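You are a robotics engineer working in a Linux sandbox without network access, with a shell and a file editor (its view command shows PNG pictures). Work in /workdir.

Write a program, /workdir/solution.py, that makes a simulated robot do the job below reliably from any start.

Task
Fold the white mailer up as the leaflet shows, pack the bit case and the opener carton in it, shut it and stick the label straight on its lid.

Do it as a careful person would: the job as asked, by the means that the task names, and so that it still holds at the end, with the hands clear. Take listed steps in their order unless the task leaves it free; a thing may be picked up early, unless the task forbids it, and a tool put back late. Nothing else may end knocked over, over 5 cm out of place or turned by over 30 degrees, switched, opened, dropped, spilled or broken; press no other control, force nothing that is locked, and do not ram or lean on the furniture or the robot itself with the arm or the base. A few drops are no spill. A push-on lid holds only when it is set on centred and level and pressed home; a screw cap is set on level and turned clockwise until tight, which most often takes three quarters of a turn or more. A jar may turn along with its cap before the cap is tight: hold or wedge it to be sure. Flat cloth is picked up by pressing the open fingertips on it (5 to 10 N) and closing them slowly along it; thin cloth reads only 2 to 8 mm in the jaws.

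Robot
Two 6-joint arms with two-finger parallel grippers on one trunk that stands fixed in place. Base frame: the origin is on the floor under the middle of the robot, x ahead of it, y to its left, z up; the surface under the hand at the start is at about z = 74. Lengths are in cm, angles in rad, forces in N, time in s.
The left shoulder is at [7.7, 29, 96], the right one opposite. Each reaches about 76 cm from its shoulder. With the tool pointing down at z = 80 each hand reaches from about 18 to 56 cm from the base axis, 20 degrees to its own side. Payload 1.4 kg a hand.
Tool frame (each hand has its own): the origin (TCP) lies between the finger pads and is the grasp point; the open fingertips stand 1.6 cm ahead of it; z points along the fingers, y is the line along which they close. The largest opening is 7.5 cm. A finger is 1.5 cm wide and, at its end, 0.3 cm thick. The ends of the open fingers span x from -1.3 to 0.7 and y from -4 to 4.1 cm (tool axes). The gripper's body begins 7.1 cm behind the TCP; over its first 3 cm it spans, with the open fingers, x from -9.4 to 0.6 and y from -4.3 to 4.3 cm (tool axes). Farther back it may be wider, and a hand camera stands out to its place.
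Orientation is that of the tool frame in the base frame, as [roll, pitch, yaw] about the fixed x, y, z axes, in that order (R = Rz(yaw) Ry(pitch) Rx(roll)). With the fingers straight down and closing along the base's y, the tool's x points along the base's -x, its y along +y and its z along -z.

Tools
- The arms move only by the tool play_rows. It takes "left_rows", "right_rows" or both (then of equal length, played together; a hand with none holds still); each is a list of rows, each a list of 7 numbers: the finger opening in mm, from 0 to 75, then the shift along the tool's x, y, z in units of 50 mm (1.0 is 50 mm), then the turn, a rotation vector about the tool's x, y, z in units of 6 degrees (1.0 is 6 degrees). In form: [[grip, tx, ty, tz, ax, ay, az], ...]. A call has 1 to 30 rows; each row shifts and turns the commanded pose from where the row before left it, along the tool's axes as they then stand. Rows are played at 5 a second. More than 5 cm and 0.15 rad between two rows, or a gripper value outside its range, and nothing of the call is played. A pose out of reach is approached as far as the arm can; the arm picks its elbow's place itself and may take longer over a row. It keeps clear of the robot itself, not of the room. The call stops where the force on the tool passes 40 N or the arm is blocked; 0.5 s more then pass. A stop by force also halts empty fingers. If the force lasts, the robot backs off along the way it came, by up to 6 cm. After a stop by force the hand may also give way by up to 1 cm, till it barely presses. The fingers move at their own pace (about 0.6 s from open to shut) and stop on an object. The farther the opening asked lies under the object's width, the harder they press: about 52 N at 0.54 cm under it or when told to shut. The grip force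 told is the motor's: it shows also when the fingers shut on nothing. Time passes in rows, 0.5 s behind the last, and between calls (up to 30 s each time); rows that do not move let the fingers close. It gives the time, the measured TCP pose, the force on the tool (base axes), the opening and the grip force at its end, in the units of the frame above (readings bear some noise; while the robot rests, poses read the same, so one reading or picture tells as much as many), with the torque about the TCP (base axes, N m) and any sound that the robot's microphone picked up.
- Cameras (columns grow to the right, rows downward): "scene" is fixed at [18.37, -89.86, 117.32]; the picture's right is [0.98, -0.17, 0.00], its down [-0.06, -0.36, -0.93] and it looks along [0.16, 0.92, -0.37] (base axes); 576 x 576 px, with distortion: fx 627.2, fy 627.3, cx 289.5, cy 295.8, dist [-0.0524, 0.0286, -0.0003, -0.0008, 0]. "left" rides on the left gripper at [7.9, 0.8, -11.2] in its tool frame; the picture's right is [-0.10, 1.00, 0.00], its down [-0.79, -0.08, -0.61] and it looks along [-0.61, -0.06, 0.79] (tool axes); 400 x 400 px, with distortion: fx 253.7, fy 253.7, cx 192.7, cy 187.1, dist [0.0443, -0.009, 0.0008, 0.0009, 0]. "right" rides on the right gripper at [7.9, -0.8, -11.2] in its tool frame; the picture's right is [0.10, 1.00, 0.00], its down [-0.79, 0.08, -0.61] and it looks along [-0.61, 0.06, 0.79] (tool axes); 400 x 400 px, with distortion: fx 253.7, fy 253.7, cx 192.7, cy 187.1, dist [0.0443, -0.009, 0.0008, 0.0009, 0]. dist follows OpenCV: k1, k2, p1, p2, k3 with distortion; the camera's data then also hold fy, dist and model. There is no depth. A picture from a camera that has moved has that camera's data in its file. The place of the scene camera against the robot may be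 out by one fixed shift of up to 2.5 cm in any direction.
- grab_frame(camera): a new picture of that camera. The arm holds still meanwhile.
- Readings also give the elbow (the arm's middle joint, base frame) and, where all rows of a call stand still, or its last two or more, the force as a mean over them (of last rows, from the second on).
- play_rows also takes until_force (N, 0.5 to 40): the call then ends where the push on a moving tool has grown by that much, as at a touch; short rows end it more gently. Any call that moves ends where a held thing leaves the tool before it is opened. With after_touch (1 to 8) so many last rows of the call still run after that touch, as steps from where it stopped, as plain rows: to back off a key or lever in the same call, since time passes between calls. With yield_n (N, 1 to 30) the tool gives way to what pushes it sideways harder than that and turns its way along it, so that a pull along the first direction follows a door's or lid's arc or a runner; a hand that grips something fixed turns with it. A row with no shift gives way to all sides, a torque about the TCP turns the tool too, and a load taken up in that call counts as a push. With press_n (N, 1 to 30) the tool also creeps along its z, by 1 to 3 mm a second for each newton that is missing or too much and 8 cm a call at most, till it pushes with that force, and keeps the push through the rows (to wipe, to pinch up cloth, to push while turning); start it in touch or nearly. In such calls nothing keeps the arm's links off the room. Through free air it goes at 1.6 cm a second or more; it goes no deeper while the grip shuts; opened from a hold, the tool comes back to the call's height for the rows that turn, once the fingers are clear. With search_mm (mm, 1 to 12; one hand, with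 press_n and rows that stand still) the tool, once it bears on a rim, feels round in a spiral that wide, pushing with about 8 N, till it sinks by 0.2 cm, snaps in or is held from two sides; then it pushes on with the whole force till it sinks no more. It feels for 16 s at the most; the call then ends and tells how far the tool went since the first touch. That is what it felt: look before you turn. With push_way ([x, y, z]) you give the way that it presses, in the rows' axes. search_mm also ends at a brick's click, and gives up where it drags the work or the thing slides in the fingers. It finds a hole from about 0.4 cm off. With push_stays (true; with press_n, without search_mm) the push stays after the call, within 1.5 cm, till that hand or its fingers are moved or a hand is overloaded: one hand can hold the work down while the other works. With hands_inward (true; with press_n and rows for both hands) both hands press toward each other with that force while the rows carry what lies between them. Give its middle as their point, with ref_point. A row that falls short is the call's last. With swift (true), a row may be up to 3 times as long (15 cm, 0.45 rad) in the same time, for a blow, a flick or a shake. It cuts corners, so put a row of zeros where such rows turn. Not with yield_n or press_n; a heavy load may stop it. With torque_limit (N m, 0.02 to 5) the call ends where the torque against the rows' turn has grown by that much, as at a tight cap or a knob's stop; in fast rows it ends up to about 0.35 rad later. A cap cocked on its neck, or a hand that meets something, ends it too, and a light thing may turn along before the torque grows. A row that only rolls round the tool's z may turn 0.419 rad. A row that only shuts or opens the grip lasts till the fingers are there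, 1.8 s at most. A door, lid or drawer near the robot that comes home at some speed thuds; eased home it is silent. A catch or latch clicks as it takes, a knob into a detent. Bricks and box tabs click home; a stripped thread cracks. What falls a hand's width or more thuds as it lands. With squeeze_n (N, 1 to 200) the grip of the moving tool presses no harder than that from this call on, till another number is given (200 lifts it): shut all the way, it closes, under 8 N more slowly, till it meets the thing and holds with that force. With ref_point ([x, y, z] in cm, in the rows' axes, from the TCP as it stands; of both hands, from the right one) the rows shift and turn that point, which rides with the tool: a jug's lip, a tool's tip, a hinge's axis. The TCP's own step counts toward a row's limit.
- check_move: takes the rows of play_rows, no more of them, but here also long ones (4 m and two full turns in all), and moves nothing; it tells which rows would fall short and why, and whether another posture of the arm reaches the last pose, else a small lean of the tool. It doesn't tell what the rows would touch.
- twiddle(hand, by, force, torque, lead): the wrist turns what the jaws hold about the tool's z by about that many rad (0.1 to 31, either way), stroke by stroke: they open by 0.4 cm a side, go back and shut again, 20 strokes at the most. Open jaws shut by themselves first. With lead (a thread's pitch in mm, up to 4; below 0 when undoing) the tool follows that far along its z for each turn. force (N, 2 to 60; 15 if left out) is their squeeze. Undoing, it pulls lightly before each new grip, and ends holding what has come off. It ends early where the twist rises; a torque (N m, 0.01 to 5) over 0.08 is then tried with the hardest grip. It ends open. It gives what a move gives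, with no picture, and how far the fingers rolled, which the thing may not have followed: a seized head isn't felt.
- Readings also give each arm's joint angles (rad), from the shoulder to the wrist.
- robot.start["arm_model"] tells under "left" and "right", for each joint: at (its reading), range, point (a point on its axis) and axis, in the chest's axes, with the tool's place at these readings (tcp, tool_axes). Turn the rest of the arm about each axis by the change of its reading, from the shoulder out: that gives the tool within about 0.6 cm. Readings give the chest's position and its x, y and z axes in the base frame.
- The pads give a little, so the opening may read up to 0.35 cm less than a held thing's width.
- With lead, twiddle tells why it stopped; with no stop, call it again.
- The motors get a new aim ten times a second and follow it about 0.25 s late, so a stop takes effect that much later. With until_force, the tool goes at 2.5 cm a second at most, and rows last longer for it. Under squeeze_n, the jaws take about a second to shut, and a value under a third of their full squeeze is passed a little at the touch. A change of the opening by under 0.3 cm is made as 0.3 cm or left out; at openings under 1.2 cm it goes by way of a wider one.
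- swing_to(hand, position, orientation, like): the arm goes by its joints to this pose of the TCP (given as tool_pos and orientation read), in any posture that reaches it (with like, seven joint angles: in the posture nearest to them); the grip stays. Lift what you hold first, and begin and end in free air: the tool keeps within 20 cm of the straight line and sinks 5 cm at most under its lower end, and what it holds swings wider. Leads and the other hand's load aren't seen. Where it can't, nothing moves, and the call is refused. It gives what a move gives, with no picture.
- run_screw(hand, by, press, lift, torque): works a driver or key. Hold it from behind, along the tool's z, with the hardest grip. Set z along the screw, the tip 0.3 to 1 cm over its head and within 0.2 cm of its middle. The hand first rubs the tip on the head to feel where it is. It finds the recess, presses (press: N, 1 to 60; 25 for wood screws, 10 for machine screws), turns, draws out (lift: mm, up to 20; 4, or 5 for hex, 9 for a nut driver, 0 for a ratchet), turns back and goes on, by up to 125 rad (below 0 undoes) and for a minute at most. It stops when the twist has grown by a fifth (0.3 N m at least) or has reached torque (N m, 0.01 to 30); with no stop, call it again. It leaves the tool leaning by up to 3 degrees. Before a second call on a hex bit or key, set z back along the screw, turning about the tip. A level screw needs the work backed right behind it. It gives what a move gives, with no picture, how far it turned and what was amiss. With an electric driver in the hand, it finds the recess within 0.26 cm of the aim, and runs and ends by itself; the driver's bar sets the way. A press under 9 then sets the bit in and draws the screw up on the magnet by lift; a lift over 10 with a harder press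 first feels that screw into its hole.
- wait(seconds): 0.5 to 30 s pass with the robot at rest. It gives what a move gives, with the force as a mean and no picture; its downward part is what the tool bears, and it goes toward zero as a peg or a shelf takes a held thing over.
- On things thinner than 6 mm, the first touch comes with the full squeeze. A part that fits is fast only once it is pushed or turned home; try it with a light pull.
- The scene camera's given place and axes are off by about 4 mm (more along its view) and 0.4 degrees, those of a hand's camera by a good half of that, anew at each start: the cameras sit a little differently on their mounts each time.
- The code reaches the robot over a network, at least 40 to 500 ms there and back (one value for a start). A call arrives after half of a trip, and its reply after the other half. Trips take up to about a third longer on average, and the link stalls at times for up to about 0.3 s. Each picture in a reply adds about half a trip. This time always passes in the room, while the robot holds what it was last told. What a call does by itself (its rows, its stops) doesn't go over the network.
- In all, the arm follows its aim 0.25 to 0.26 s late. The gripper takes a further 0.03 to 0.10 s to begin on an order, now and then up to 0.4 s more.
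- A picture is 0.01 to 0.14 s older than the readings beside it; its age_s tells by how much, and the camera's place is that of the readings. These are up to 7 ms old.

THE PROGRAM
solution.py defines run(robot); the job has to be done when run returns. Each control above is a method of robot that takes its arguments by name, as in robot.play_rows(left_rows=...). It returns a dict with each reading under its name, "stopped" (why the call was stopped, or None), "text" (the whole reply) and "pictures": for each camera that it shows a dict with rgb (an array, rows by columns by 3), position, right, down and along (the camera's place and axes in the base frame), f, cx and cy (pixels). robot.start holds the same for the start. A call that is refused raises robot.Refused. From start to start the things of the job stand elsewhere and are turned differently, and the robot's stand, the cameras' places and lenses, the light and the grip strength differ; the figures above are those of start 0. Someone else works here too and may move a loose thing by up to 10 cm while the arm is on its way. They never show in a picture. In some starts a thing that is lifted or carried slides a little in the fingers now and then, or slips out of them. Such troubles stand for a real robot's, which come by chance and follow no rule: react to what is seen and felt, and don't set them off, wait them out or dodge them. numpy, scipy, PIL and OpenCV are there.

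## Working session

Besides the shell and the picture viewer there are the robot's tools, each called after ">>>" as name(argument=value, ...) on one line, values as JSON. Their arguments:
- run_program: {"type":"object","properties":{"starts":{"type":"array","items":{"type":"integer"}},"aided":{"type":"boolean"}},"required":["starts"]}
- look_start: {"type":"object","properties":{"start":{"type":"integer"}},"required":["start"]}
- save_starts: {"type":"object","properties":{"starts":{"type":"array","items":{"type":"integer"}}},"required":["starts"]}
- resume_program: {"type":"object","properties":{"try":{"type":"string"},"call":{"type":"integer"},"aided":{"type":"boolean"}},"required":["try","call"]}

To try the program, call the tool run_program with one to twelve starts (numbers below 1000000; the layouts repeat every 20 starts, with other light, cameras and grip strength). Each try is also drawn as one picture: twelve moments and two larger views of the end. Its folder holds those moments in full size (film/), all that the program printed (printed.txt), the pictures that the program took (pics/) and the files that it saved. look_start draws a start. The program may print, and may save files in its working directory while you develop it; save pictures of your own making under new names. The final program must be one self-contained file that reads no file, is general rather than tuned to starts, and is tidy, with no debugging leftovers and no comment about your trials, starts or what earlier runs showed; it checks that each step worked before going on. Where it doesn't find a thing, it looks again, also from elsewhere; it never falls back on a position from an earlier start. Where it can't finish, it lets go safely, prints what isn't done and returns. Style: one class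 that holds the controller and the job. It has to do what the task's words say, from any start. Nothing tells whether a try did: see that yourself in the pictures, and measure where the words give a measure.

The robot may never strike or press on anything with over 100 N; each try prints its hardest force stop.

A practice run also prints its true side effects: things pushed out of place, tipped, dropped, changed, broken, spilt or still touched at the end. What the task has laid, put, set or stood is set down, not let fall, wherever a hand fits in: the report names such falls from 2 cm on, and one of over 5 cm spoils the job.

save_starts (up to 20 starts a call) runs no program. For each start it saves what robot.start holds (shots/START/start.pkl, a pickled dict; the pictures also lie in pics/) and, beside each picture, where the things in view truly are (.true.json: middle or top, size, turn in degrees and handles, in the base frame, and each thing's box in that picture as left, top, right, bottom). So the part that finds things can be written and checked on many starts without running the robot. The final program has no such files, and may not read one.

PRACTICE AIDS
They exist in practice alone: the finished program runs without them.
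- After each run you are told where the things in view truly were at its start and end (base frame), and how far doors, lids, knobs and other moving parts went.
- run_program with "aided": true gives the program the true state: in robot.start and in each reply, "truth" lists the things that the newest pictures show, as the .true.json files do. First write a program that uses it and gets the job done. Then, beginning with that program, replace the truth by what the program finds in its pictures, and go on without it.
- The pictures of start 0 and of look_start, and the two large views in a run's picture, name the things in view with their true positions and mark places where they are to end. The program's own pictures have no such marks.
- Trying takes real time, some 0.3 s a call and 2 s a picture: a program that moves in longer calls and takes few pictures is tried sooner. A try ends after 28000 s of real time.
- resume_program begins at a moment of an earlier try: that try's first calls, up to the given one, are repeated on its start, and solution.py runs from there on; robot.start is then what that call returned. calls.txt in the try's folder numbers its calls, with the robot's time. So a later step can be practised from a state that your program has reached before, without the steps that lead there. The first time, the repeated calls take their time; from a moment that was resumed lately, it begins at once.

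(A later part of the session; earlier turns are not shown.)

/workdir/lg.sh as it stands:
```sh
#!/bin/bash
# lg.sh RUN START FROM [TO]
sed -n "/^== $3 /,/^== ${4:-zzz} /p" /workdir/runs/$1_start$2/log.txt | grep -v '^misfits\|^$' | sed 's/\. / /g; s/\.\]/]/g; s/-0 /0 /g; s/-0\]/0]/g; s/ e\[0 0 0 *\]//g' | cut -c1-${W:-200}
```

```bash
cd /workdir && cmp solution.py dev/final_140.py && echo same && wc -l src/*.py solution.py && ./lg.sh 148 214 square | head -80
```

```text
same
   393 src/1_geometry.py
   450 src/2_vision.py
   372 src/3_control.py
   791 src/4_steps.py
  1981 solution.py
  3987 total
== square call 48
49 [80] look_flat:1139 L[-0.3 23.5 14.7] F[4 1 0] o7.44 R[1.8 -19.2 17.4] F[2 1 0] o7.52  !! out of reach right hand out of reach, approached as far as the arm can: row 14 (row 14: the arm would meet 
50 [81] look_flat:1139 L[-0.7 22.3 14.9] F[3 2 1] o7.44 R[1.7 -19.2 17.4] F[1 1 1] o7.52  !! out of reach right hand out of reach, approached as far as the arm can: row 1 (row 1: the arm would meet th
51 [82] look_flat:1139 L[-0.9 21.6 15 ] F[4 2 0] o7.44 R[1.7 -19.2 17.4] F[1 1 1] o7.52  !! out of reach right hand out of reach, approached as far as the arm can: row 1 (row 1: the arm would meet the
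FLAT [ 27.9  -1  -26 ] 
55 [85] slide:1309 L[-0.6 21 14.6] F[0 -1 0] o6.16 R[1.8 -19.1 17.4] F[0 1 -1] o0.0  !! out of reach right hand out of reach, approached as far as the arm can: row 1 (row 1: the arm would meet the rob
56 [86] slide:1309 L[0.2 19.5 12.9] F[0 0 0] o4.36 R[1.8 -19.1 17.4] F[0 1 0] o0.0  !! out of reach right hand out of reach, approached as far as the arm can: row 1 (row 1: the arm would meet the robo
57 [87] slide:1309 L[0.8 18.5 11.9] F[-4 1 0] o2.56 R[1.8 -19 17.4] F[0 -1 2] o0.0  !! out of reach right hand out of reach, approached as far as the arm can: row 1 (row 1: the arm would meet the robo
58 [89] slide:1309 L[1.2 18 11.5] F[-4 0 0] o0.52 R[1.7 -19 17.1] F[-1 -2 -2] o0.0  !! out of reach right hand out of reach, approached as far as the arm can: row 1 (row 1: the arm would meet the robo
59 [91] slide:1309 L[3.6 12.1 1.8] e[2.4 -5.9 -9.7] F[-2 1 1] o0.0 R[3.6 -11.9 1.9] e[1.9 7.2 -15.3] F[1 -1 1] o0.0 
60 [93] slide:1311 L[3.6 12 0.3] e[0.1 0 -0.2] F[3 -1 6] o0.0 R[3.5 -11.9 0.2] e[0 0.1 -0.4] F[-1 -2 5] o0.0 
61 [96] slide:1312 L[-1.5 13.3 0.4] e[3 -0.4 -0.2] F[6 0 8] o0.0 R[9.6 -6.7 0.2] e[-0.5 -0.2 -0.4] F[-3 -3 3] o0.0 | box[-0.8  1.1 14.4]
62 [98] slide:1316 L[2.2 12.9 6.7] e[-1.8 1.3 -0.7] F[0 0 -2] o0.0 R[5.6 -11 7 ] e[0.3 0.2 -0.2] F[1 0 -3] o0.0 | box[ -0.6   0.3 -11.4]
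63 [100] look_flat:1139 L[-1.6 21.5 15.4] e[-0.6 0.5 0.4] F[3 0 1] o7.44 R[-0.6 -21.1 15 ] e[0.4 -0.1 0 ] F[2 1 1] o7.48 
FLAT [ 27.6   0.3 -11.3] | box[0  0.1 0 ]
67 [104] slide:1309 L[2.5 12.2 1.6] e[-1 0.2 -0.1] F[-2 1 2] o4.64 R[3.4 -12 1.8] e[-0.1 0 0 ] F[-1 -2 1] o0.0 
68 [106] slide:1311 L[3.4 12.1 0.3] e[-0.1 0.1 -0.2] F[-3 2 6] o1.12 R[3.5 -12 0.2] e[0 0 -0.4] F[-2 -2 5] o0.0 
69 [109] slide:1312 L[1.9 12.2 0.3] e[1.8 -0.4 -0.2] F[5 -2 6] o0.0 R[7.8 -10.8 0.2] e[-0.6 -0.2 -0.4] F[-4 -1 2] o0.0 | box[ 0.2 -0.1  5.6]
70 [110] slide:1316 L[2.1 12.6 7 ] e[-1.5 0.7 -0.4] F[0 0 -3] o0.0 R[5.2 -11.7 7 ] e[0.3 0.1 -0.2] F[0 0 -2] o0.0 | box[-0.5  0.1 -5.7]
71 [112] look_flat:1139 L[-1.6 21.2 15.1] e[-0.6 0.2 0.1] F[1 -1 0] o7.52 R[-0.6 -21.1 15 ] e[0.4 -0.1 0 ] F[2 1 1] o7.52 
FLAT [27.8 -0.1 -5.3] | box[0   0.2 -0.4]
75 [116] slide:1309 L[2.8 12 1.7] e[-0.7 0 0 ] F[-1 1 2] o4.8 R[3.4 -11.9 1.8] e[-0.1 0.1 0.1] F[0 0 2] o0.0 
76 [118] slide:1311 L[3.5 12.1 0.3] e[0 0.1 -0.2] F[2 1 6] o1.56 R[3.4 -11.9 0.2] e[-0.1 0.1 -0.4] F[-1 0 5] o0.0 
77 [121] slide:1312 L[3.2 12.3 0.3] e[1.5 -0.7 -0.2] F[5 -3 8] o0.0 R[6.3 -11.1 0.2] e[-0.5 -0.1 -0.4] F[-3 -2 3] o0.0 | box[0.1 0.1 0.9]
78 [122] slide:1316 L[2.6 12.8 6.9] e[-1.3 0.9 -0.4] F[0 -1 -2] o0.0 R[5 -11.5 6.9] e[0.2 0.2 -0.3] F[1 0 -3] o0.0 | box[-0.4  0  -4.4]
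79 [124] look_flat:1139 L[-1.3 21.1 15.1] e[-0.3 0.1 0.1] F[3 -2 0] o7.44 R[-0.6 -21 14.9] e[0.4 0 -0.1] F[2 1 0] o7.44 
FLAT [27.9 -0.1 -4.1] | box[0   0.1 -0.2]
83 [128] slide:1309 L[3 12.1 1.8] e[-0.5 0.1 0.1] F[-1 0 2] o4.64 R[3.4 -11.9 1.9] e[-0.1 0.1 0.1] F[0 -1 2] o0.0 
84 [131] slide:1311 L[3.5 12 0.4] e[0 0 -0.2] F[-1 0 7] o0.0 R[3.4 -12 0.2] e[-0.1 0 -0.4] F[0 0 5] o0.0 
85 [133] slide:1312 L[3.4 12.3 0.3] e[1.2 -0.7 -0.2] F[3 -3 7] o0.0 R[5.2 -11.5 0.1] e[-1.2 -0.5 -0.4] F[-6 -1 6] o0.0 | box[0.1 0  0.6]
86 [135] slide:1316 L[2.8 12.6 6.8] e[-1.1 0.7 -0.5] F[-1 -1 -3] o0.0 R[4.7 -11.5 6.8] e[0.8 0.4 -0.3] F[1 1 -2] o0.0 | box[-0.3 -0.1 -3.5]
87 [136] look_flat:1139 L[-1.1 21.3 15.1] e[-0.1 0.3 0.1] F[3 0 0] o7.48 R[-0.6 -21.1 14.9] e[0.4 -0.1 -0.1] F[3 1 0] o7.48 
FLAT [28  -0.2 -3.3] | box[0   0.1 -0.3]
91 [141] square_blank:1946 L[3 12.3 7 ] e[-0.4 0.1 0 ] F[-4 1 0] o7.48 R[4.9 -11.7 7.1] e[0.2 0.1 0.1] F[-4 -2 0] o7.48 
94 [144] square_blank:1946 L[17 17.8 9.9] e[-0.1 -0.2 -0.1] F[-5 3 0] o7.48 R[19 -15.8 9.9] e[0 0.1 -0.1] F[-4 -4 0] o7.48 
98 [148] square_blank:1946 L[15.4 9.9 9.8] e[-0.1 0 -0.2] F[4 -1 1] o7.48 R[16.4 -8.2 9.8] e[-0.2 -0.1 -0.2] F[4 1 0] o7.48 
101 [153] square_blank:1946 L[-5.1 20.8 20.1] e[0.1 0 0.1] F[1 -1 2] o7.48 R[-2.4 -21 20.1] e[0.4 0.2 0.1] F[2 -1 2] o7.48 
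104 [157] square_blank:1946 L[10.2 10.8 5.8] e[-0.2 0.2 -0.2] F[-1 1 2] o7.48 R[11.4 -9.3 5.8] e[-0.2 0 -0.2] F[0 0 2] o7.48 
107 [160] square_blank:1946 L[9.3 15.5 9 ] e[0.1 0 0 ] F[1 1 -3] o7.48 R[10.9 -14.2 8.9] e[0.1 0.2 -0.1] F[0 -2 0] o7.48 
110 [165] square_blank:1946 L[10.6 7.7 10 ] F[0 0 2] o7.48 R[11.5 -6.5 10 ] e[0.1 -0.2 0 ] F[0 1 -4] o7.48 
113 [169] square_blank:1946 L[-6.2 6.8 10.9] e[0.1 0.1 -0.1] F[1 1 -1] o7.48 R[-5.4 -7.4 10.9] e[0.1 -0.1 -0.1] F[1 0 0] o7.48 
anchor (array([27.5, -0.2, -3.6]), array([27.8, -0.1, -3.3]))
left [ 0.1 0  -0.2 -2.7  1.5 -2.4] [ 0.1 -0.8 -2  -1.2 -0.2  0.2  0   0.8 -0.2 0   0.3 0  -0.2  0.8  0.1 -0.5  0.5 -0.4]
right [0  -0.2  0.1 -1.7  0.1 -4 ] [-1.2 -0.5  0.8 -0.9 -0.6 0   0   0.9 0   0   0.3  0   0.4 -0.8  0.1  0.7  1.4  0.5]
== back call 115
116 [179] look_flat:1139 L[-1 20.9 14.9] e[0 -0.1 -0.1] F[1 0 -2] o7.48 R[-1.1 -20.9 15 ] e[-0.1 0.1 0 ] F[1 1 -2] o7.48 
FLAT [27.9 -0.2 -3.3] 
120 [185] lift_wing:1337 L[18.3 12.1 1.9] e[-0.1 0 0.2] F[0 0 2] o4.68 
121 [188] lift_wing:1339 R[15.3 1.9 2.2] e[-0.2 -0.1 0.1] F[-3 -3 2] o0.0 
122 [190] lift_wing:1339 R[15.5 2.1 0.4] e[0 0.1 0.2] F[-5 -5 6] o0.0 
123 [191] lift_wing:1339 R[15.4 1.9 0 ] e[-0.1 -0.1 -0.4] F[-1 -5 22] o0.0 
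124 [193] lift_wing:1340 L[18.4 12.1 0.3] e[0 0.1 0.5] F[-8 2 16] o4.68 
125 [196] lift_wing:1342 L[18.4 11 0.4] e[-0.1 2.3 -0.1] F[-4 10 6] o4.4 
126 [200] lift_wing:1343 L[18.3 12.8 5.3] e[-0.2 0.1 -0.3] F[3 -2 -1] o4.36 | Lwing 15
127 [202] lift_wing:1345 R[13.6 2.2 5.5] e[0.1 0.2 -0.1] F[4 2 -2] o0.0 
128 [206] lift_wing:1347 L[-0.9 21 14.8] e[0.1 0 -0.2] F[3 -2 1] o7.48 R[-0.9 -20.7 15.1] e[0.1 0.3 0.1] F[1 1 1] o7.52 
131 LOOK lift_wing:1348 [27.9 -0.1 -3.2] w0.02 445/488 ERR [0.1 -0.1 -0.2] 
132 [212] raise_lid:1355 L[15.8 14.7 5.1] e[-0.2 0 0.1] F[-1 0 3] o7.48 
133 [215] raise_lid:1357 R[-3.6 -7.3 2.3] e[-0.1 -0.3 0.1] F[0 0 2] o5.0 
134 [217] raise_lid:1357 R[-3.3 -6.5 0.6] e[0.2 0.5 0.4] F[1 0 6] o5.0 | box[0.1 0.6 0.2]
135 [219] raise_lid:1357 R[-3.4 -7 0.4] e[0.1 0 -0.2] F[1 2 10] o5.0 
136 [220] raise_lid:1357 R[-3.5 -7.3 0.2] e[0 -0.3 -0.4] F[-1 0 22] o5.0 
137 [223] raise_lid:1359 L[17.4 8.8 3.6] e[-0.2 0 -0.2] F[-2 2 1] o7.48 | Lwing 18
138 [227] raise_lid:1360 L[10.8 9.1 10.1] e[0.4 0.3 -0.7] F[0 0 -3] o7.52 | back 34 lid 8 Lwing 37 box[0.1 0.6 0.2]t1
139 [230] raise_lid:1361 | box[0.1 0.5 0.2]t1
140 [233] raise_lid:1362 L[17.1 5.6 4.4] e[-0.1 -0.1 -0.1] F[-1 1 2] o7.48 | back 14 lid 1 Lwing 17
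141 [238] raise_lid:1363 L[0.9 6.5 12 ] e[0.5 0 -0.1] F[5 0 -1] o7.48 | back 91 lid 7
142 [239] raise_lid:1365 L[2 6.4 12.2] e[0.4 -0.1 -0.1] F[2 0 2] o5.92 
143 [241] raise_lid:1365 L[3.3 6.5 12.3] e[0.4 0 -0.1] F[1 -1 -1] o3.88 
144 [242] raise_lid:1365 L[4.4 6.5 12.4] e[0.3 0 -0.1] F[2 -1 0] o2.12 | back 88
!!!! FAIL fold the back wall the left hand missed the lid ['fold_back_wall:1405', 'raise_lid:1366']
146 [244] back_out:1070 L[4.8 6.4 12.5] e[0.3 -0.1 0.1] F[3 0 3] o0.28 | back 90 Lwing 7
147 [245] back_out:1072 L[4.7 6.4 12.4] e[0.3 -0.1 0 ] F[0 0 2] o2.76 | back 87 Lwing 12
148 [247] back_out:1075 L[3.9 11.5 17 ] e[0.1 0.1 -0.4] F[1 -1 -2] o2.76 | back 43 Lwing 15
149 [249] back_out:1070 R[-3.4 -6.7 0.6] e[0.1 0.5 0.4] F[-1 0 4] o5.0 
150 [252] back_out:1075 R[-3.6 -12.1 14.8] e[0 -0.1 -0.2] F[0 0 -2] o5.0 | lid 0
151 [254] review:1991 L[-0.8 20.8 15 ] e[0.2 -0.2 0 ] F[2 0 1] o7.48 R[-1 -20.9 15.1] e[0 0.1 0.1] F[0 -1 0] o7.52 
154 LOOK review:1992 [28.2 0.4 -2.9] back42 w0.02 361/395 ERR [0.1 0 0.1] 
155 [259] take_lid:1377 L[14.4 17.6 14.3] F[-5 -1 -1] o7.48 | box[-0.1  0  0 ] !! out of reach left hand out of reach, approached as far as the arm can: row 8 (row 8: joint 4 at its end (1 is at the s
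156 [260] take_lid:1377 L[14.5 17.5 14.1] F[-5 -1 -1] o7.48  !! out of reach left hand out of reach, approached as far as the arm can: row 1 (row 1: joint 4 at its end (1 is at the shoulder); short by
```

```bash
cd /workdir && cat src/4_steps.py | sed -n 1,420p
```

```text
    # ------------------------------------------------------------ making room

    def item_grasp(self, item, target):
        """Tool axes, in the item's frame, and the target frame that leave the left arm most room to move."""
        choices = []
        for end, target_end, pitch in itertools.product((0, 180), (0, 180), (15, 30, 0, -12, 42)):
            axes, there = tool(end, pitch), target + vec(0, 0, target_end)
            room = min(self.slack(LEFT, [(z * EZ, axes) for z in (0.6, 9)], frame) for frame in (item, there))
            choices.append((room - abs(pitch - 15) / 500, axes, there))
        return max(choices, key=lambda choice: choice[0])[1:]

    def pick(self, name, target):
        """Grip the item and lift it a little. Returns the tool axes, and the target frame for that grip.

        On its way down the hand watches whether the item is moved. Glare can feign that, so an item that is
        found again just where it was lost is taken without watching.
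        """
        def unmoved(frame):
            return (np.abs(wrap(frame - item, 180)) < (1.2, 1.2, 10)).all()

        def watch():
            seen = spot(self.shoot(LEFT), name)
            if not (seen and seen[1] < 2.4 and unmoved(seen[0]) or unmoved(self.lost_at)):
                self.lost_at = item
                self.expect(False, f'the {name} is not seen where it was')

        item = self.items[name] = self.find(LEFT, name, self.items.get(name))
        axes, there = self.item_grasp(item, target)
        self.fly(LEFT, (7 * EZ, axes), (3.2 * EZ, axes), grip=75, frame=item)
        watch()
        self.go(LEFT, (0.7 * EZ, axes), step=0.3, frame=item, until_force=15)
        watch()
        self.grip_item(name)
        self.carried = name, axes, self.tip(LEFT)[0][2]
        self.carry([(3.7 * EZ, axes)], item)
        return axes, there

    def grip_item(self, name):
        self.pinch(LEFT, f'the {name}', *SIZES[name][1] + vec(-0.5, 0.3), squeeze_n=ITEMS[name])

    def carry(self, ways, frame, step=2.5):
        """Move the held item; if it slips out, note where that was."""
        name = self.carried[0]
        self.go(LEFT, *ways, step=step, frame=frame, loaded=True)
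        if not self.holds(LEFT, *SIZES[name][1] + vec(-0.5, 0.3)):
            self.items[name], self.carried = self.tip(LEFT, ORIGIN)[0] * (1, 1, 0), None
            self.expect(False, f'the {name} slipped from the fingers')

    def set_down(self, frame, level):
        """See where the item that hangs over the frame sits in the fingers, and lower it till it is in place."""
        name, axes, overhang = self.carried
        point, shot = self.tip(LEFT, frame)[0], self.shoot(LEFT)
        seen, aim = spot(shot, name, point[2] - overhang), frame
        if seen and seen[1] < 1.4:
            middle = shot['eye'][:2] + (seen[0][:2] - shot['eye'][:2]) * SIZES[name][0] / seen[2]
            aim = frame + vec(*to_base(frame, point)[:2] - middle, wrap(frame[2] - seen[0][2], 180))
        self.carry([(z * EZ, axes) for z in (point[2], level + 3.7)], aim, step=1)
        with contextlib.suppress(RuntimeError):
            self.go(LEFT, ((level + min(overhang, 0.6) - 0.1) * EZ, axes), step=0.3, frame=aim,
                    loaded=True, until_force=15)
        self.set_grip(10 * self.opening(LEFT) + 10, LEFT, squeeze_n=200)
        self.items[name], self.carried = frame, None
        self.go(LEFT, (10 * EZ, axes), free=True, frame=aim)

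    def clear_table(self):
        """Set the things to be packed aside if they lie where the mailer will be folded."""
        def corners(name, frame):
            return to_base(frame, SIZES[name] * list(itertools.product((-.5, 0, .5), (-.5, .5), (0,))))[:, :2]

        places = self.items
        places.update({name: self.find(LEFT, name, places.get(name)) for name in ITEMS})
        for (name, other), wish in zip(itertools.permutations(ITEMS), ((36, 34, 0), (49, 34, 0))):
            if corners(name, places[name])[:, 1].min() > 30:
                continue
            taken = np.vstack([corners(other, places[other]), to_base(self.box, RIM_POINTS)[:, :2]])
            sites = [vec(x, *site) for x in range(35, 56, 2) for site in ((35, 0), (39, 0), (37.5, 90))]
            site = max(sites, key=lambda site: min(np.linalg.norm(
                corners(name, site)[:, None] - taken, axis=2).min(), 3.3) - 0.03 * np.abs(site - wish).sum())
            axes, site = self.pick(name, site)
            self.carry(self.swing(LEFT, (3.7 * EZ, axes), site), site)
            self.set_down(site, 0)

    def slide(self, target):
        """Slide the flat blank towards the target frame, with the fingertips of both hands on its side flaps."""
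        def touch(hand, part=0, z=0):
            point, axes = sided(hand, (3.5, 12, CARD + 0.3 + z), -60, 8, 0)
            return to_base(self.box + (target - self.box) * part, point) - TABLE * EZ, axes

        def dragged(hand):
            ways = [touch(hand, part) for part in np.linspace(0, 1.15, 6)]
            lead = (ways[-1][0] - ways[0][0]) / max(gap(ways[0], ways[-1])[0], 1)
            return [shifted(way, *1.5 * lead) for way in ways]

        self.both(lambda hand: self.swing(hand, touch(hand, z=6), ORIGIN) + [touch(hand, z=1.2)],
                  grip=0, step=4, free=True, frame=ORIGIN)
        self.both(lambda hand: [touch(hand)] * 6, frame=ORIGIN, press_n=3)
        self.both(dragged, step=1.2, frame=ORIGIN, press_n=3)
        self.box = target.copy()
        for hand in HANDS:
            self.rest(hand)
        self.both(lambda hand: [shifted(self.aim(hand), z=z) for z in (2, 7)], free=True)

    def centre(self):
        """Bring the flat blank square in front of the robot."""
        for _ in range(10):
            self.look_flat()
            if (np.abs(self.box - self.flat_place) < (0.9, 2, 4)).all():
                return
            self.slide(self.flat_place)
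        self.expect(False, 'the flat mailer does not slide')

    # ------------------------------------------------------------ front and back walls

    def lift_wing(self, radius):
        """Crease the left wing so that it stands clear of the table and a finger fits under it."""
        axes = tool(14, 25, -8)

        def finger(y, z):
            way = by_finger((vec(17.5, y, z), axes), np.sign(axes[1, 1]), 45)
            return way[0] + 0.6 * axes[:, 0] * np.sign(axes[2, 0]), axes

        self.fly(LEFT, finger(14.1, 8), finger(14.1, 1.2), grip=45)
        hold = vec(15.5, 2, 0.6), tool(20, 26, 34)
        self.press(RIGHT, self.swing(RIGHT, shifted(hold, -1.5, -2, 7)) + [hold], 18, grip=0, step=4)
        self.go(LEFT, finger(14.1, -0.7), step=0.5)
        level = self.tip(LEFT)[0][2] - finger(14.1, 0)[0][2] + 0.12
        self.go(LEFT, finger(14.1, level), finger(8.15 + radius, level), step=0.5)
        self.go(LEFT, *[finger(4.4 + radius + 3.75 * cos(angle), level + 5.03 * sin(angle))
                        for angle in (1.5, 3, 4.5, 6, *np.linspace(8, 50, 7))], finger(14.8, 5), step=1.2)
        self.go(RIGHT, hold, shifted(hold, x=-2, z=5), free=True)
        self.folds['left wing'] = 14
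        self.withdraw(*HANDS)
        self.look(WING_DOUBTS)

    def raise_lid(self):
        """Lift the lid by its wing till it stays off the table, then swing it upright on a finger and pinch it."""
        def under(x, y, z):
            return by_finger((vec(x, y, z), tool(22, 0, -68)), 1, 75)

        self.fly(LEFT, under(15.5, 17, 7), under(15.5, 16, 1.5), grip=75)
        hold = vec(-3.5, -7, 0.65), tool(90, 44)
        self.press(RIGHT, self.swing(RIGHT, shifted(hold, z=5.5)) + [hold], 22, grip=50)
        wing = self.folds['left wing']
        self.go(LEFT, under(15.5, 15, 0.3), under(17, wing_reach(wing), 0.3), step=0.7)
        self.go(LEFT, *[lid_lift(angle, wing=wing) for angle in range(6, 49, 6)], step=2)
        self.wait(2)
        self.go(LEFT, *[lid_lift(angle, wing=wing) for angle in (40, 30, 20, 10, 4)], lid_lift(4), step=2)
        self.go(LEFT, *[lid_lift(angle) for angle in (*range(12, 67, 9), 75, 85, 96)], step=2)
        for grip in (50, 25, 0):
            self.go(LEFT, lid_lift(96, grip), grip=grip)
        self.expect(self.holds(LEFT), 'the left hand missed the lid')
        self.go(LEFT, lid_pinch(98, 98, 7))
        self.go(RIGHT, shifted(hold, z=1), shifted(hold, -2, -6, 7.5), free=True)
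        self.folds.update({'back': 85, 'lid': 12, 'left wing': 6})

    def lid_angles(self):
        """The angles of the back wall and the lid from the table."""
        return self.folds['back'], self.folds['back'] + self.folds['lid']

    def take_lid(self, way):
        if gap(self.tip(LEFT), way)[0] > 3:
            self.fly(LEFT, shifted(way, y=11, z=2), grip=75)
        self.go(LEFT, way, step=1.5)
        self.pinch(LEFT, 'the lid')

    def drag_blank(self, pinch, trail):
        """Take the blank, by this pinch on its lid, to where it is folded; the floor trails behind the lid."""
        self.withdraw(RIGHT)
        target = FIRST_PLACE + (-0.3, -0.3, 1)
        for _ in range(3):
            self.box = target + trail
            self.go(LEFT, pushing(pinch, 2), step=1.5)
            self.expect(self.holds(LEFT), 'the lid slipped from the fingers')
            self.box = target.copy()
            self.withdraw(RIGHT)
            self.look({'back': (75, 85, 95), 'lid': (-10, 5, 20)})
            if (np.abs(self.box - target) < (0.8, 1.5, 4)).all():
                break
            trail = trail + target - self.box

    def fold_back_wall(self):
        """Overbend the back wall so that it stays upright, and bend the lid back out of the way."""
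        if self.folds['back'] < 35:
            if self.folds['back'] < 6:
                self.centre()
                for radius in (2.6, 2.1, 1.7):
                    if self.folds['left wing'] < 10:
                        self.lift_wing(radius)
                self.expect(self.folds['left wing'] >= 10, 'the wing slips off the finger')
            self.raise_lid()
        else:
            back, lid = self.lid_angles()
            self.take_lid(lid_pinch(back, lid))
            self.go(LEFT, *[lid_pinch(*angles, 7) for angles in np.linspace((back, lid), (98, 98), 6)], step=1.5)
        self.drag_blank(lid_pinch(98, 98), vec(4, 2.5, 3))
        self.go(LEFT, *[lid_pinch(angle, angle, 7) for angle in np.linspace(100, 137, 9)], step=1.5)
        self.expect(self.holds(LEFT), 'the lid slipped from the fingers')
        clear = vec(2, -14, 14), tool(65, 30, 4)
        self.fly(RIGHT, clear, back_push(136, off=4), grip=0, step=2.5)
        self.go(RIGHT, back_push(136), back_push(141, 12), step=1)
        self.move({LEFT: [lid_pinch(149, 137), lid_pinch(157, 135)], RIGHT: [back_push(149, 20), back_push(157, 28)]},
                  step=0.5)
        self.wait(2)
        self.go(LEFT, *[lid_pinch(154, lid) for lid in (127, 117, 107)], step=1)
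        self.wait(4)
        self.go(LEFT, lid_pinch(154, 127))
        self.move({LEFT: [lid_pinch(147, 121, 3), lid_pinch(139, 115, 7)],
                   RIGHT: [back_push(149, 14), back_push(141, 8)]}, step=0.5)
        self.go(RIGHT, back_push(138, off=4), clear, free=True)
        self.go(LEFT, *[lid_pinch(angle, angle - 24, 4) for angle in np.linspace(134, 96, 8)], step=2)
        self.go(LEFT, lid_pinch(96, 72), grip=50)
        self.folds.update({'back': 95, 'lid': -30, 'left wing': 10, 'left back ear': -42, 'right back ear': -42})
        self.withdraw(RIGHT)
        self.look()
        self.expect(self.folds['back'] > 84 and self.folds['lid'] < -12, 'the back wall springs back')

    def raise_front_wall(self):
        """Lift the blank by its lid to get a finger under the front wall, and turn that wall upright."""
        back = self.folds['back']
        lid = back + self.folds['lid'] + 5

        def held(lift):
            return shifted(lid_pinch(back, lid), z=lift)

        def wall(angle, force=0, radius=3.3):
            return front_pinch(angle, force, radius, pitch=26, y=-5)

        def scoop(x, z, angle=44):
            return vec(x, -5, z) + 3.75 * slope(90 - angle), wall(angle)[1]

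        self.take_lid(held(0))
        if (np.abs(self.box - FIRST_PLACE) > (2.2, 4, 8)).any():
            self.drag_blank(held(0), ORIGIN)
            self.go(LEFT, held(0))
        self.fly(RIGHT, (vec(-9, -9, 12), wall(70)[1]), scoop(-12.4, 3, 52), grip=75, step=2.5)
        self.go(RIGHT, scoop(-12.4, 0.9, 52))
        self.go(LEFT, held(3), held(6.8), step=1.5)
        self.go(RIGHT, scoop(-9.3, 0.9), step=1)
        self.go(LEFT, held(0.8), step=1.2)
        for grip in (50, 25, 0):
            self.go(RIGHT, blend(wall(44)[:2], scoop(-9.3, 0.9), grip / 75), grip=grip)
        self.expect(self.holds(RIGHT), 'the right hand missed the front wall')
        self.go(LEFT, held(0.3), grip=45)
        self.go(RIGHT, wall(50, 6), *[wall(angle, 10) for angle in (60, 75, 90)], step=1.5)
        self.go(LEFT, shifted(held(0), y=9, z=3), free=True)
        self.folds['front'] = 87
        self.withdraw(LEFT)
        self.box[0] += 1.5
        self.look()

    def fold_front_wall(self):
        """Overbend the front wall while the left hand holds the floor down."""
        if self.folds['front'] < 38:
            self.raise_front_wall()
        elif (np.abs(self.box - FIRST_PLACE) > (2.2, 4, 8)).any():
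            self.hold_by_front()
            self.withdraw(LEFT)
            self.look()
        hold = vec(2.6, 2, 0.65), tool(-90, 40, 8)
        self.fly(LEFT, shifted(hold, -2.6, 12, 9.5), shifted(hold, -0.5, 1, 2.5), grip=0, step=2.5)
        self.press(LEFT, [hold], 23)
        if self.holds(RIGHT):
            self.go(RIGHT, front_pinch(88, 0, 3.8, 26, -5))
            self.set_grip(20, RIGHT)
            self.go(RIGHT, front_pinch(72, 0, 4.5, 26, -5), free=True)
        self.go(RIGHT, front_pinch(60, 0, 8, 26, -5), free=True)
        self.go(RIGHT, front_push(30, radius=7.5), front_push(30), grip=0, free=True)
        self.go(RIGHT, *[front_push(angle) for angle in np.linspace(50, 138, 9)],
                front_push(146, 14), front_push(156, 27), step=1.5)
        self.wait(6)
        bent = self.tip(RIGHT)[0][2] > 0.7
        self.go(RIGHT, *[front_push(angle) for angle in np.linspace(142, 72, 8)])
        self.go(RIGHT, front_pinch(75, radius=8.5), free=True)
        self.go(LEFT, shifted(hold, z=1), shifted(hold, -1.6, 4, 8.5), shifted(hold, -2, 14, 12), free=True)
        self.folds.update({'front': 92, 'left front ear': -38, 'right front ear': -38} if bent else {'front': 55})
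        self.withdraw(*HANDS)
        self.look({'front': (40, 55, 70, 92)})
        self.expect(self.folds['front'] > 75, 'the front wall springs back')

    def take_front_wall(self):
        angle = self.folds['front']
        self.fly(RIGHT, front_pinch(angle, radius=8.5), step=2.5)
        self.set_grip(35, RIGHT)
        self.go(RIGHT, front_pinch(angle), step=1.5)
        self.pinch(RIGHT, 'the front wall')
        self.go(RIGHT, front_pinch(92, 10))

    # ------------------------------------------------------------ side walls

    def fold_ears(self, hand):
        """Overbend the two ears on this hand's side, so that they stay turned in."""
        def back(angle, turned=None):
            turned = angle if turned is None else turned
            axes = sided(hand, ORIGIN, np.interp(turned, [-50, 30, 100], [0, 12, 35]),
                         np.interp(turned, [-50, 100], [5, -8]), -58)[1]
            return ear_point(hand, 'back', angle, 83), axes

        def front(angle, turned=None):
            roll = np.interp(angle if turned is None else turned, [110, 150], [0, -15])
            return ear_point(hand, 'front', angle, 90), sided(hand, ORIGIN, -75, 50, roll)[1]

        side = SIDE[hand]
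        self.fly(hand, *[sided(hand, point, 0, 5, -58) for point in ((9, 20, 9), (11, 15, 2.4), (10.8, 11.6, 2.2))],
                 grip=0, step=2.5)
        self.go(hand, *[back(angle) for angle in np.linspace(-30, 158, 11)], step=1.2)
        self.wait(4)
        self.go(hand, *[back(angle, 100) for angle in (130, 105, 80, 60)], shifted(back(60, 100), y=4 * side, z=3),
                step=1.5, free=True)
        self.go(hand, sided(hand, (-3, 20, 11), -30, 30, -25), shifted(front(-58), -2, 4 * side, 3),
                shifted(front(-58), x=-1), free=True)
        self.go(hand, *[front(angle) for angle in np.linspace(-40, 158, 11)], step=1.2)
        self.wait(4)
        self.go(hand, *[front(angle, 0) for angle in (130, 105, 80, 60)], shifted(front(60), y=4 * side, z=4),
                step=1.5, free=True)
        self.folds.update({f'{hand} front ear': 85, f'{hand} back ear': 87})

    def raise_flap(self, hand):
        """The other hand lifts the box for a moment, so that a finger gets under the long side flap."""
        holder, flap = OTHER[hand], [f'{hand} {name}' for name in ('outer', 'top', 'inner')]
        if holder == RIGHT:
            up = front_pinch(80, 6), front_pinch(62), shifted(front_pinch(62), z=3.5)
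            down = front_pinch(64), front_pinch(90, 15)
        else:
            up, down = (side_pinch(LEFT), side_pinch(LEFT, 6.5)), (side_pinch(LEFT), side_pinch(LEFT, force=15))
        self.fly(hand, flap_push(hand, 24, 9, -30), flap_push(hand, 25, 3, -40), flap_push(hand, 24.8, 1, -42),
                 grip=0, step=2.5)
        creased = sum(self.folds[name] for name in flap) > 45
        self.go(holder, *up)
        self.go(hand, flap_push(hand, 15 if creased else 20.6, 0.9, -50), step=1)
        with contextlib.suppress(RuntimeError):
            self.go(holder, down[0], step=1, until_force=20)
        self.expect(self.tip(holder)[0][2] < down[0][0][2] + 1, 'the mailer does not come down on the table')
        self.go(holder, down[1], step=1)
        if not creased:
            self.go(hand, flap_push(hand, 20.2, 2, -50), step=1.2)
            self.folds.update(dict.fromkeys(flap, 6))
            self.look(steady=True)
            self.expect(sum(self.folds[name] for name in flap) > 7, 'the finger did not get under the side flap')
            self.go(hand, *[flap_push(hand, *place) for place in (
                (19.9, 3.6, -50), (18.2, 2.3, -52), (16.2, 1.1, -54), (15.7, 2.1, -54, 5))], step=0.8)
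        self.expect(self.holds(holder, most=1.3), 'the mailer slipped from the fingers')

    def roll_flap(self, hand):
        """One finger stands the flap's outer wall up while the other rolls the rest over the ears and down inside."""
        self.go(hand, flap_push(hand, 14.6, 2.9, -54, 12), flap_push(hand, 12.9, 4.2, -55, 20), step=0.8)
        for place in ((12.4, 4.6, -55, 24, 20), (11.9, 4.9, -55, 27, 38), (11.4, 5.1, -55, 30, 56)):
            self.go(hand, flap_push(hand, *place), grip=place[-1], step=0.7)
        self.go(hand, *[flap_push(hand, y, z, roll, 33, 60) for y, z, roll in (
            (10.7, 5.1, -45), (10.1, 4.9, -33), (9.8, 4.5, -23))], grip=60, step=0.7)
        for inner, outer in (((4, 5.8), (9.8, 4.3)), ((4.6, 4.2), (9.7, 3.7)), ((5.2, 3.2), (9.8, 3.3)),
                             ((6, 2.4), (9.8, 2.8)), ((6.8, 2.3), (9.8, 2.6))):
            way, grip = astride(hand, inner, outer)
            self.go(hand, way, grip=grip, step=0.5)
        self.go(hand, side_pinch(hand, 2.4, y=8.6, roll=5), grip=0)
        self.go(hand, side_pinch(hand, 2.4), step=0.15)
        self.expect(self.holds(hand, 0.7, 1.3), f'the {hand} side flap did not roll over')

    def guide_wall(self, hand):
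        """Close the fingers to just the double wall's thickness, which puts its tabs over their slots."""
        for grip in (9.5, 9.5, 9.2, 9.8, 9.5):
            self.set_grip(13, hand)
            self.go(hand, palm_press(hand, 1.4), step=0.3)
            self.set_grip(grip, hand)
            if self.opening(hand) < 0.975 and self.reading[f'{hand}_finger_force'] < 12:
                return

    def seat_tabs(self, hand):
        """Guide the double wall between the fingers and press on its top till both its tabs click into the floor."""
        offset = 0.8 * (self.tip(hand)[0][1] - self.aim(hand)[0][1])
        self.box[:2] = to_base(self.box, offset * EY)[:2]
        self.set_grip(13, hand)
        self.go(hand, blend(side_pinch(hand, 3.4), palm_press(hand, 2.6), 0.5), palm_press(hand, 2.4), step=0.7)
        for _ in range(4):
            if self.clicks >= 2:
                break
            self.guide_wall(hand)
            with contextlib.suppress(RuntimeError):
                for step in range(2, 16):
                    self.go(hand, palm_press(hand, 1.4 - 0.08 * step, 2.2 * step), step=0.15)
                    if self.clicks >= 2 or np.linalg.norm(self.reading[f'{hand}_contact_force']) > 33:
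                        break
            self.go(hand, palm_press(hand, 1.6))
        self.set_grip(13, hand)
        self.set_grip(35, hand)
        self.go(hand, side_pinch(hand, 10.5), free=True)
        if self.clicks >= 2:
            self.note_side(hand, *LOCKED_SIDE)

    def note_side(self, hand, *angles):
        names = (f'{hand} {name}' for name in ('outer', 'top', 'inner', 'front ear', 'back ear'))
        self.folds.update(zip(names, angles), front=89, back=85)

    def side_locked(self, hand):
        return min(self.folds[f'{hand} outer'], self.folds[f'{hand} inner']) > 80

    def fold_side(self, hand):
        ears = {f'{hand} {wall} ear': (-40, 0, 45, 85) for wall in ('front', 'back')}
        if not self.side_locked(hand):
            (self.hold_by_front if hand == LEFT else self.hold_by_side)()
            self.withdraw(hand)
            self.look()
            if min(self.folds[ear] for ear in ears) < 65:
                self.fold_ears(hand)
                self.withdraw(hand)
                self.look(ears)
                self.expect(min(self.folds[ear] for ear in ears) > 55, f'the {hand} ears spring back')
            self.clicks = 0
            self.raise_flap(hand)
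            self.note_side(hand, 50, 38, 70, 85, 85)
            self.roll_flap(hand)
            self.seat_tabs(hand)
            self.withdraw(hand)
            self.look(side_doubts(hand))
        self.expect(self.side_locked(hand), f'the {hand} side wall does not lock')
        self.note_side(hand, *LOCKED_SIDE)

    def hold_by_front(self):
        """The right hand, pinching the front wall, puts the box in its first place and holds it down."""
        if not self.holds(RIGHT):
            self.take_front_wall()
```

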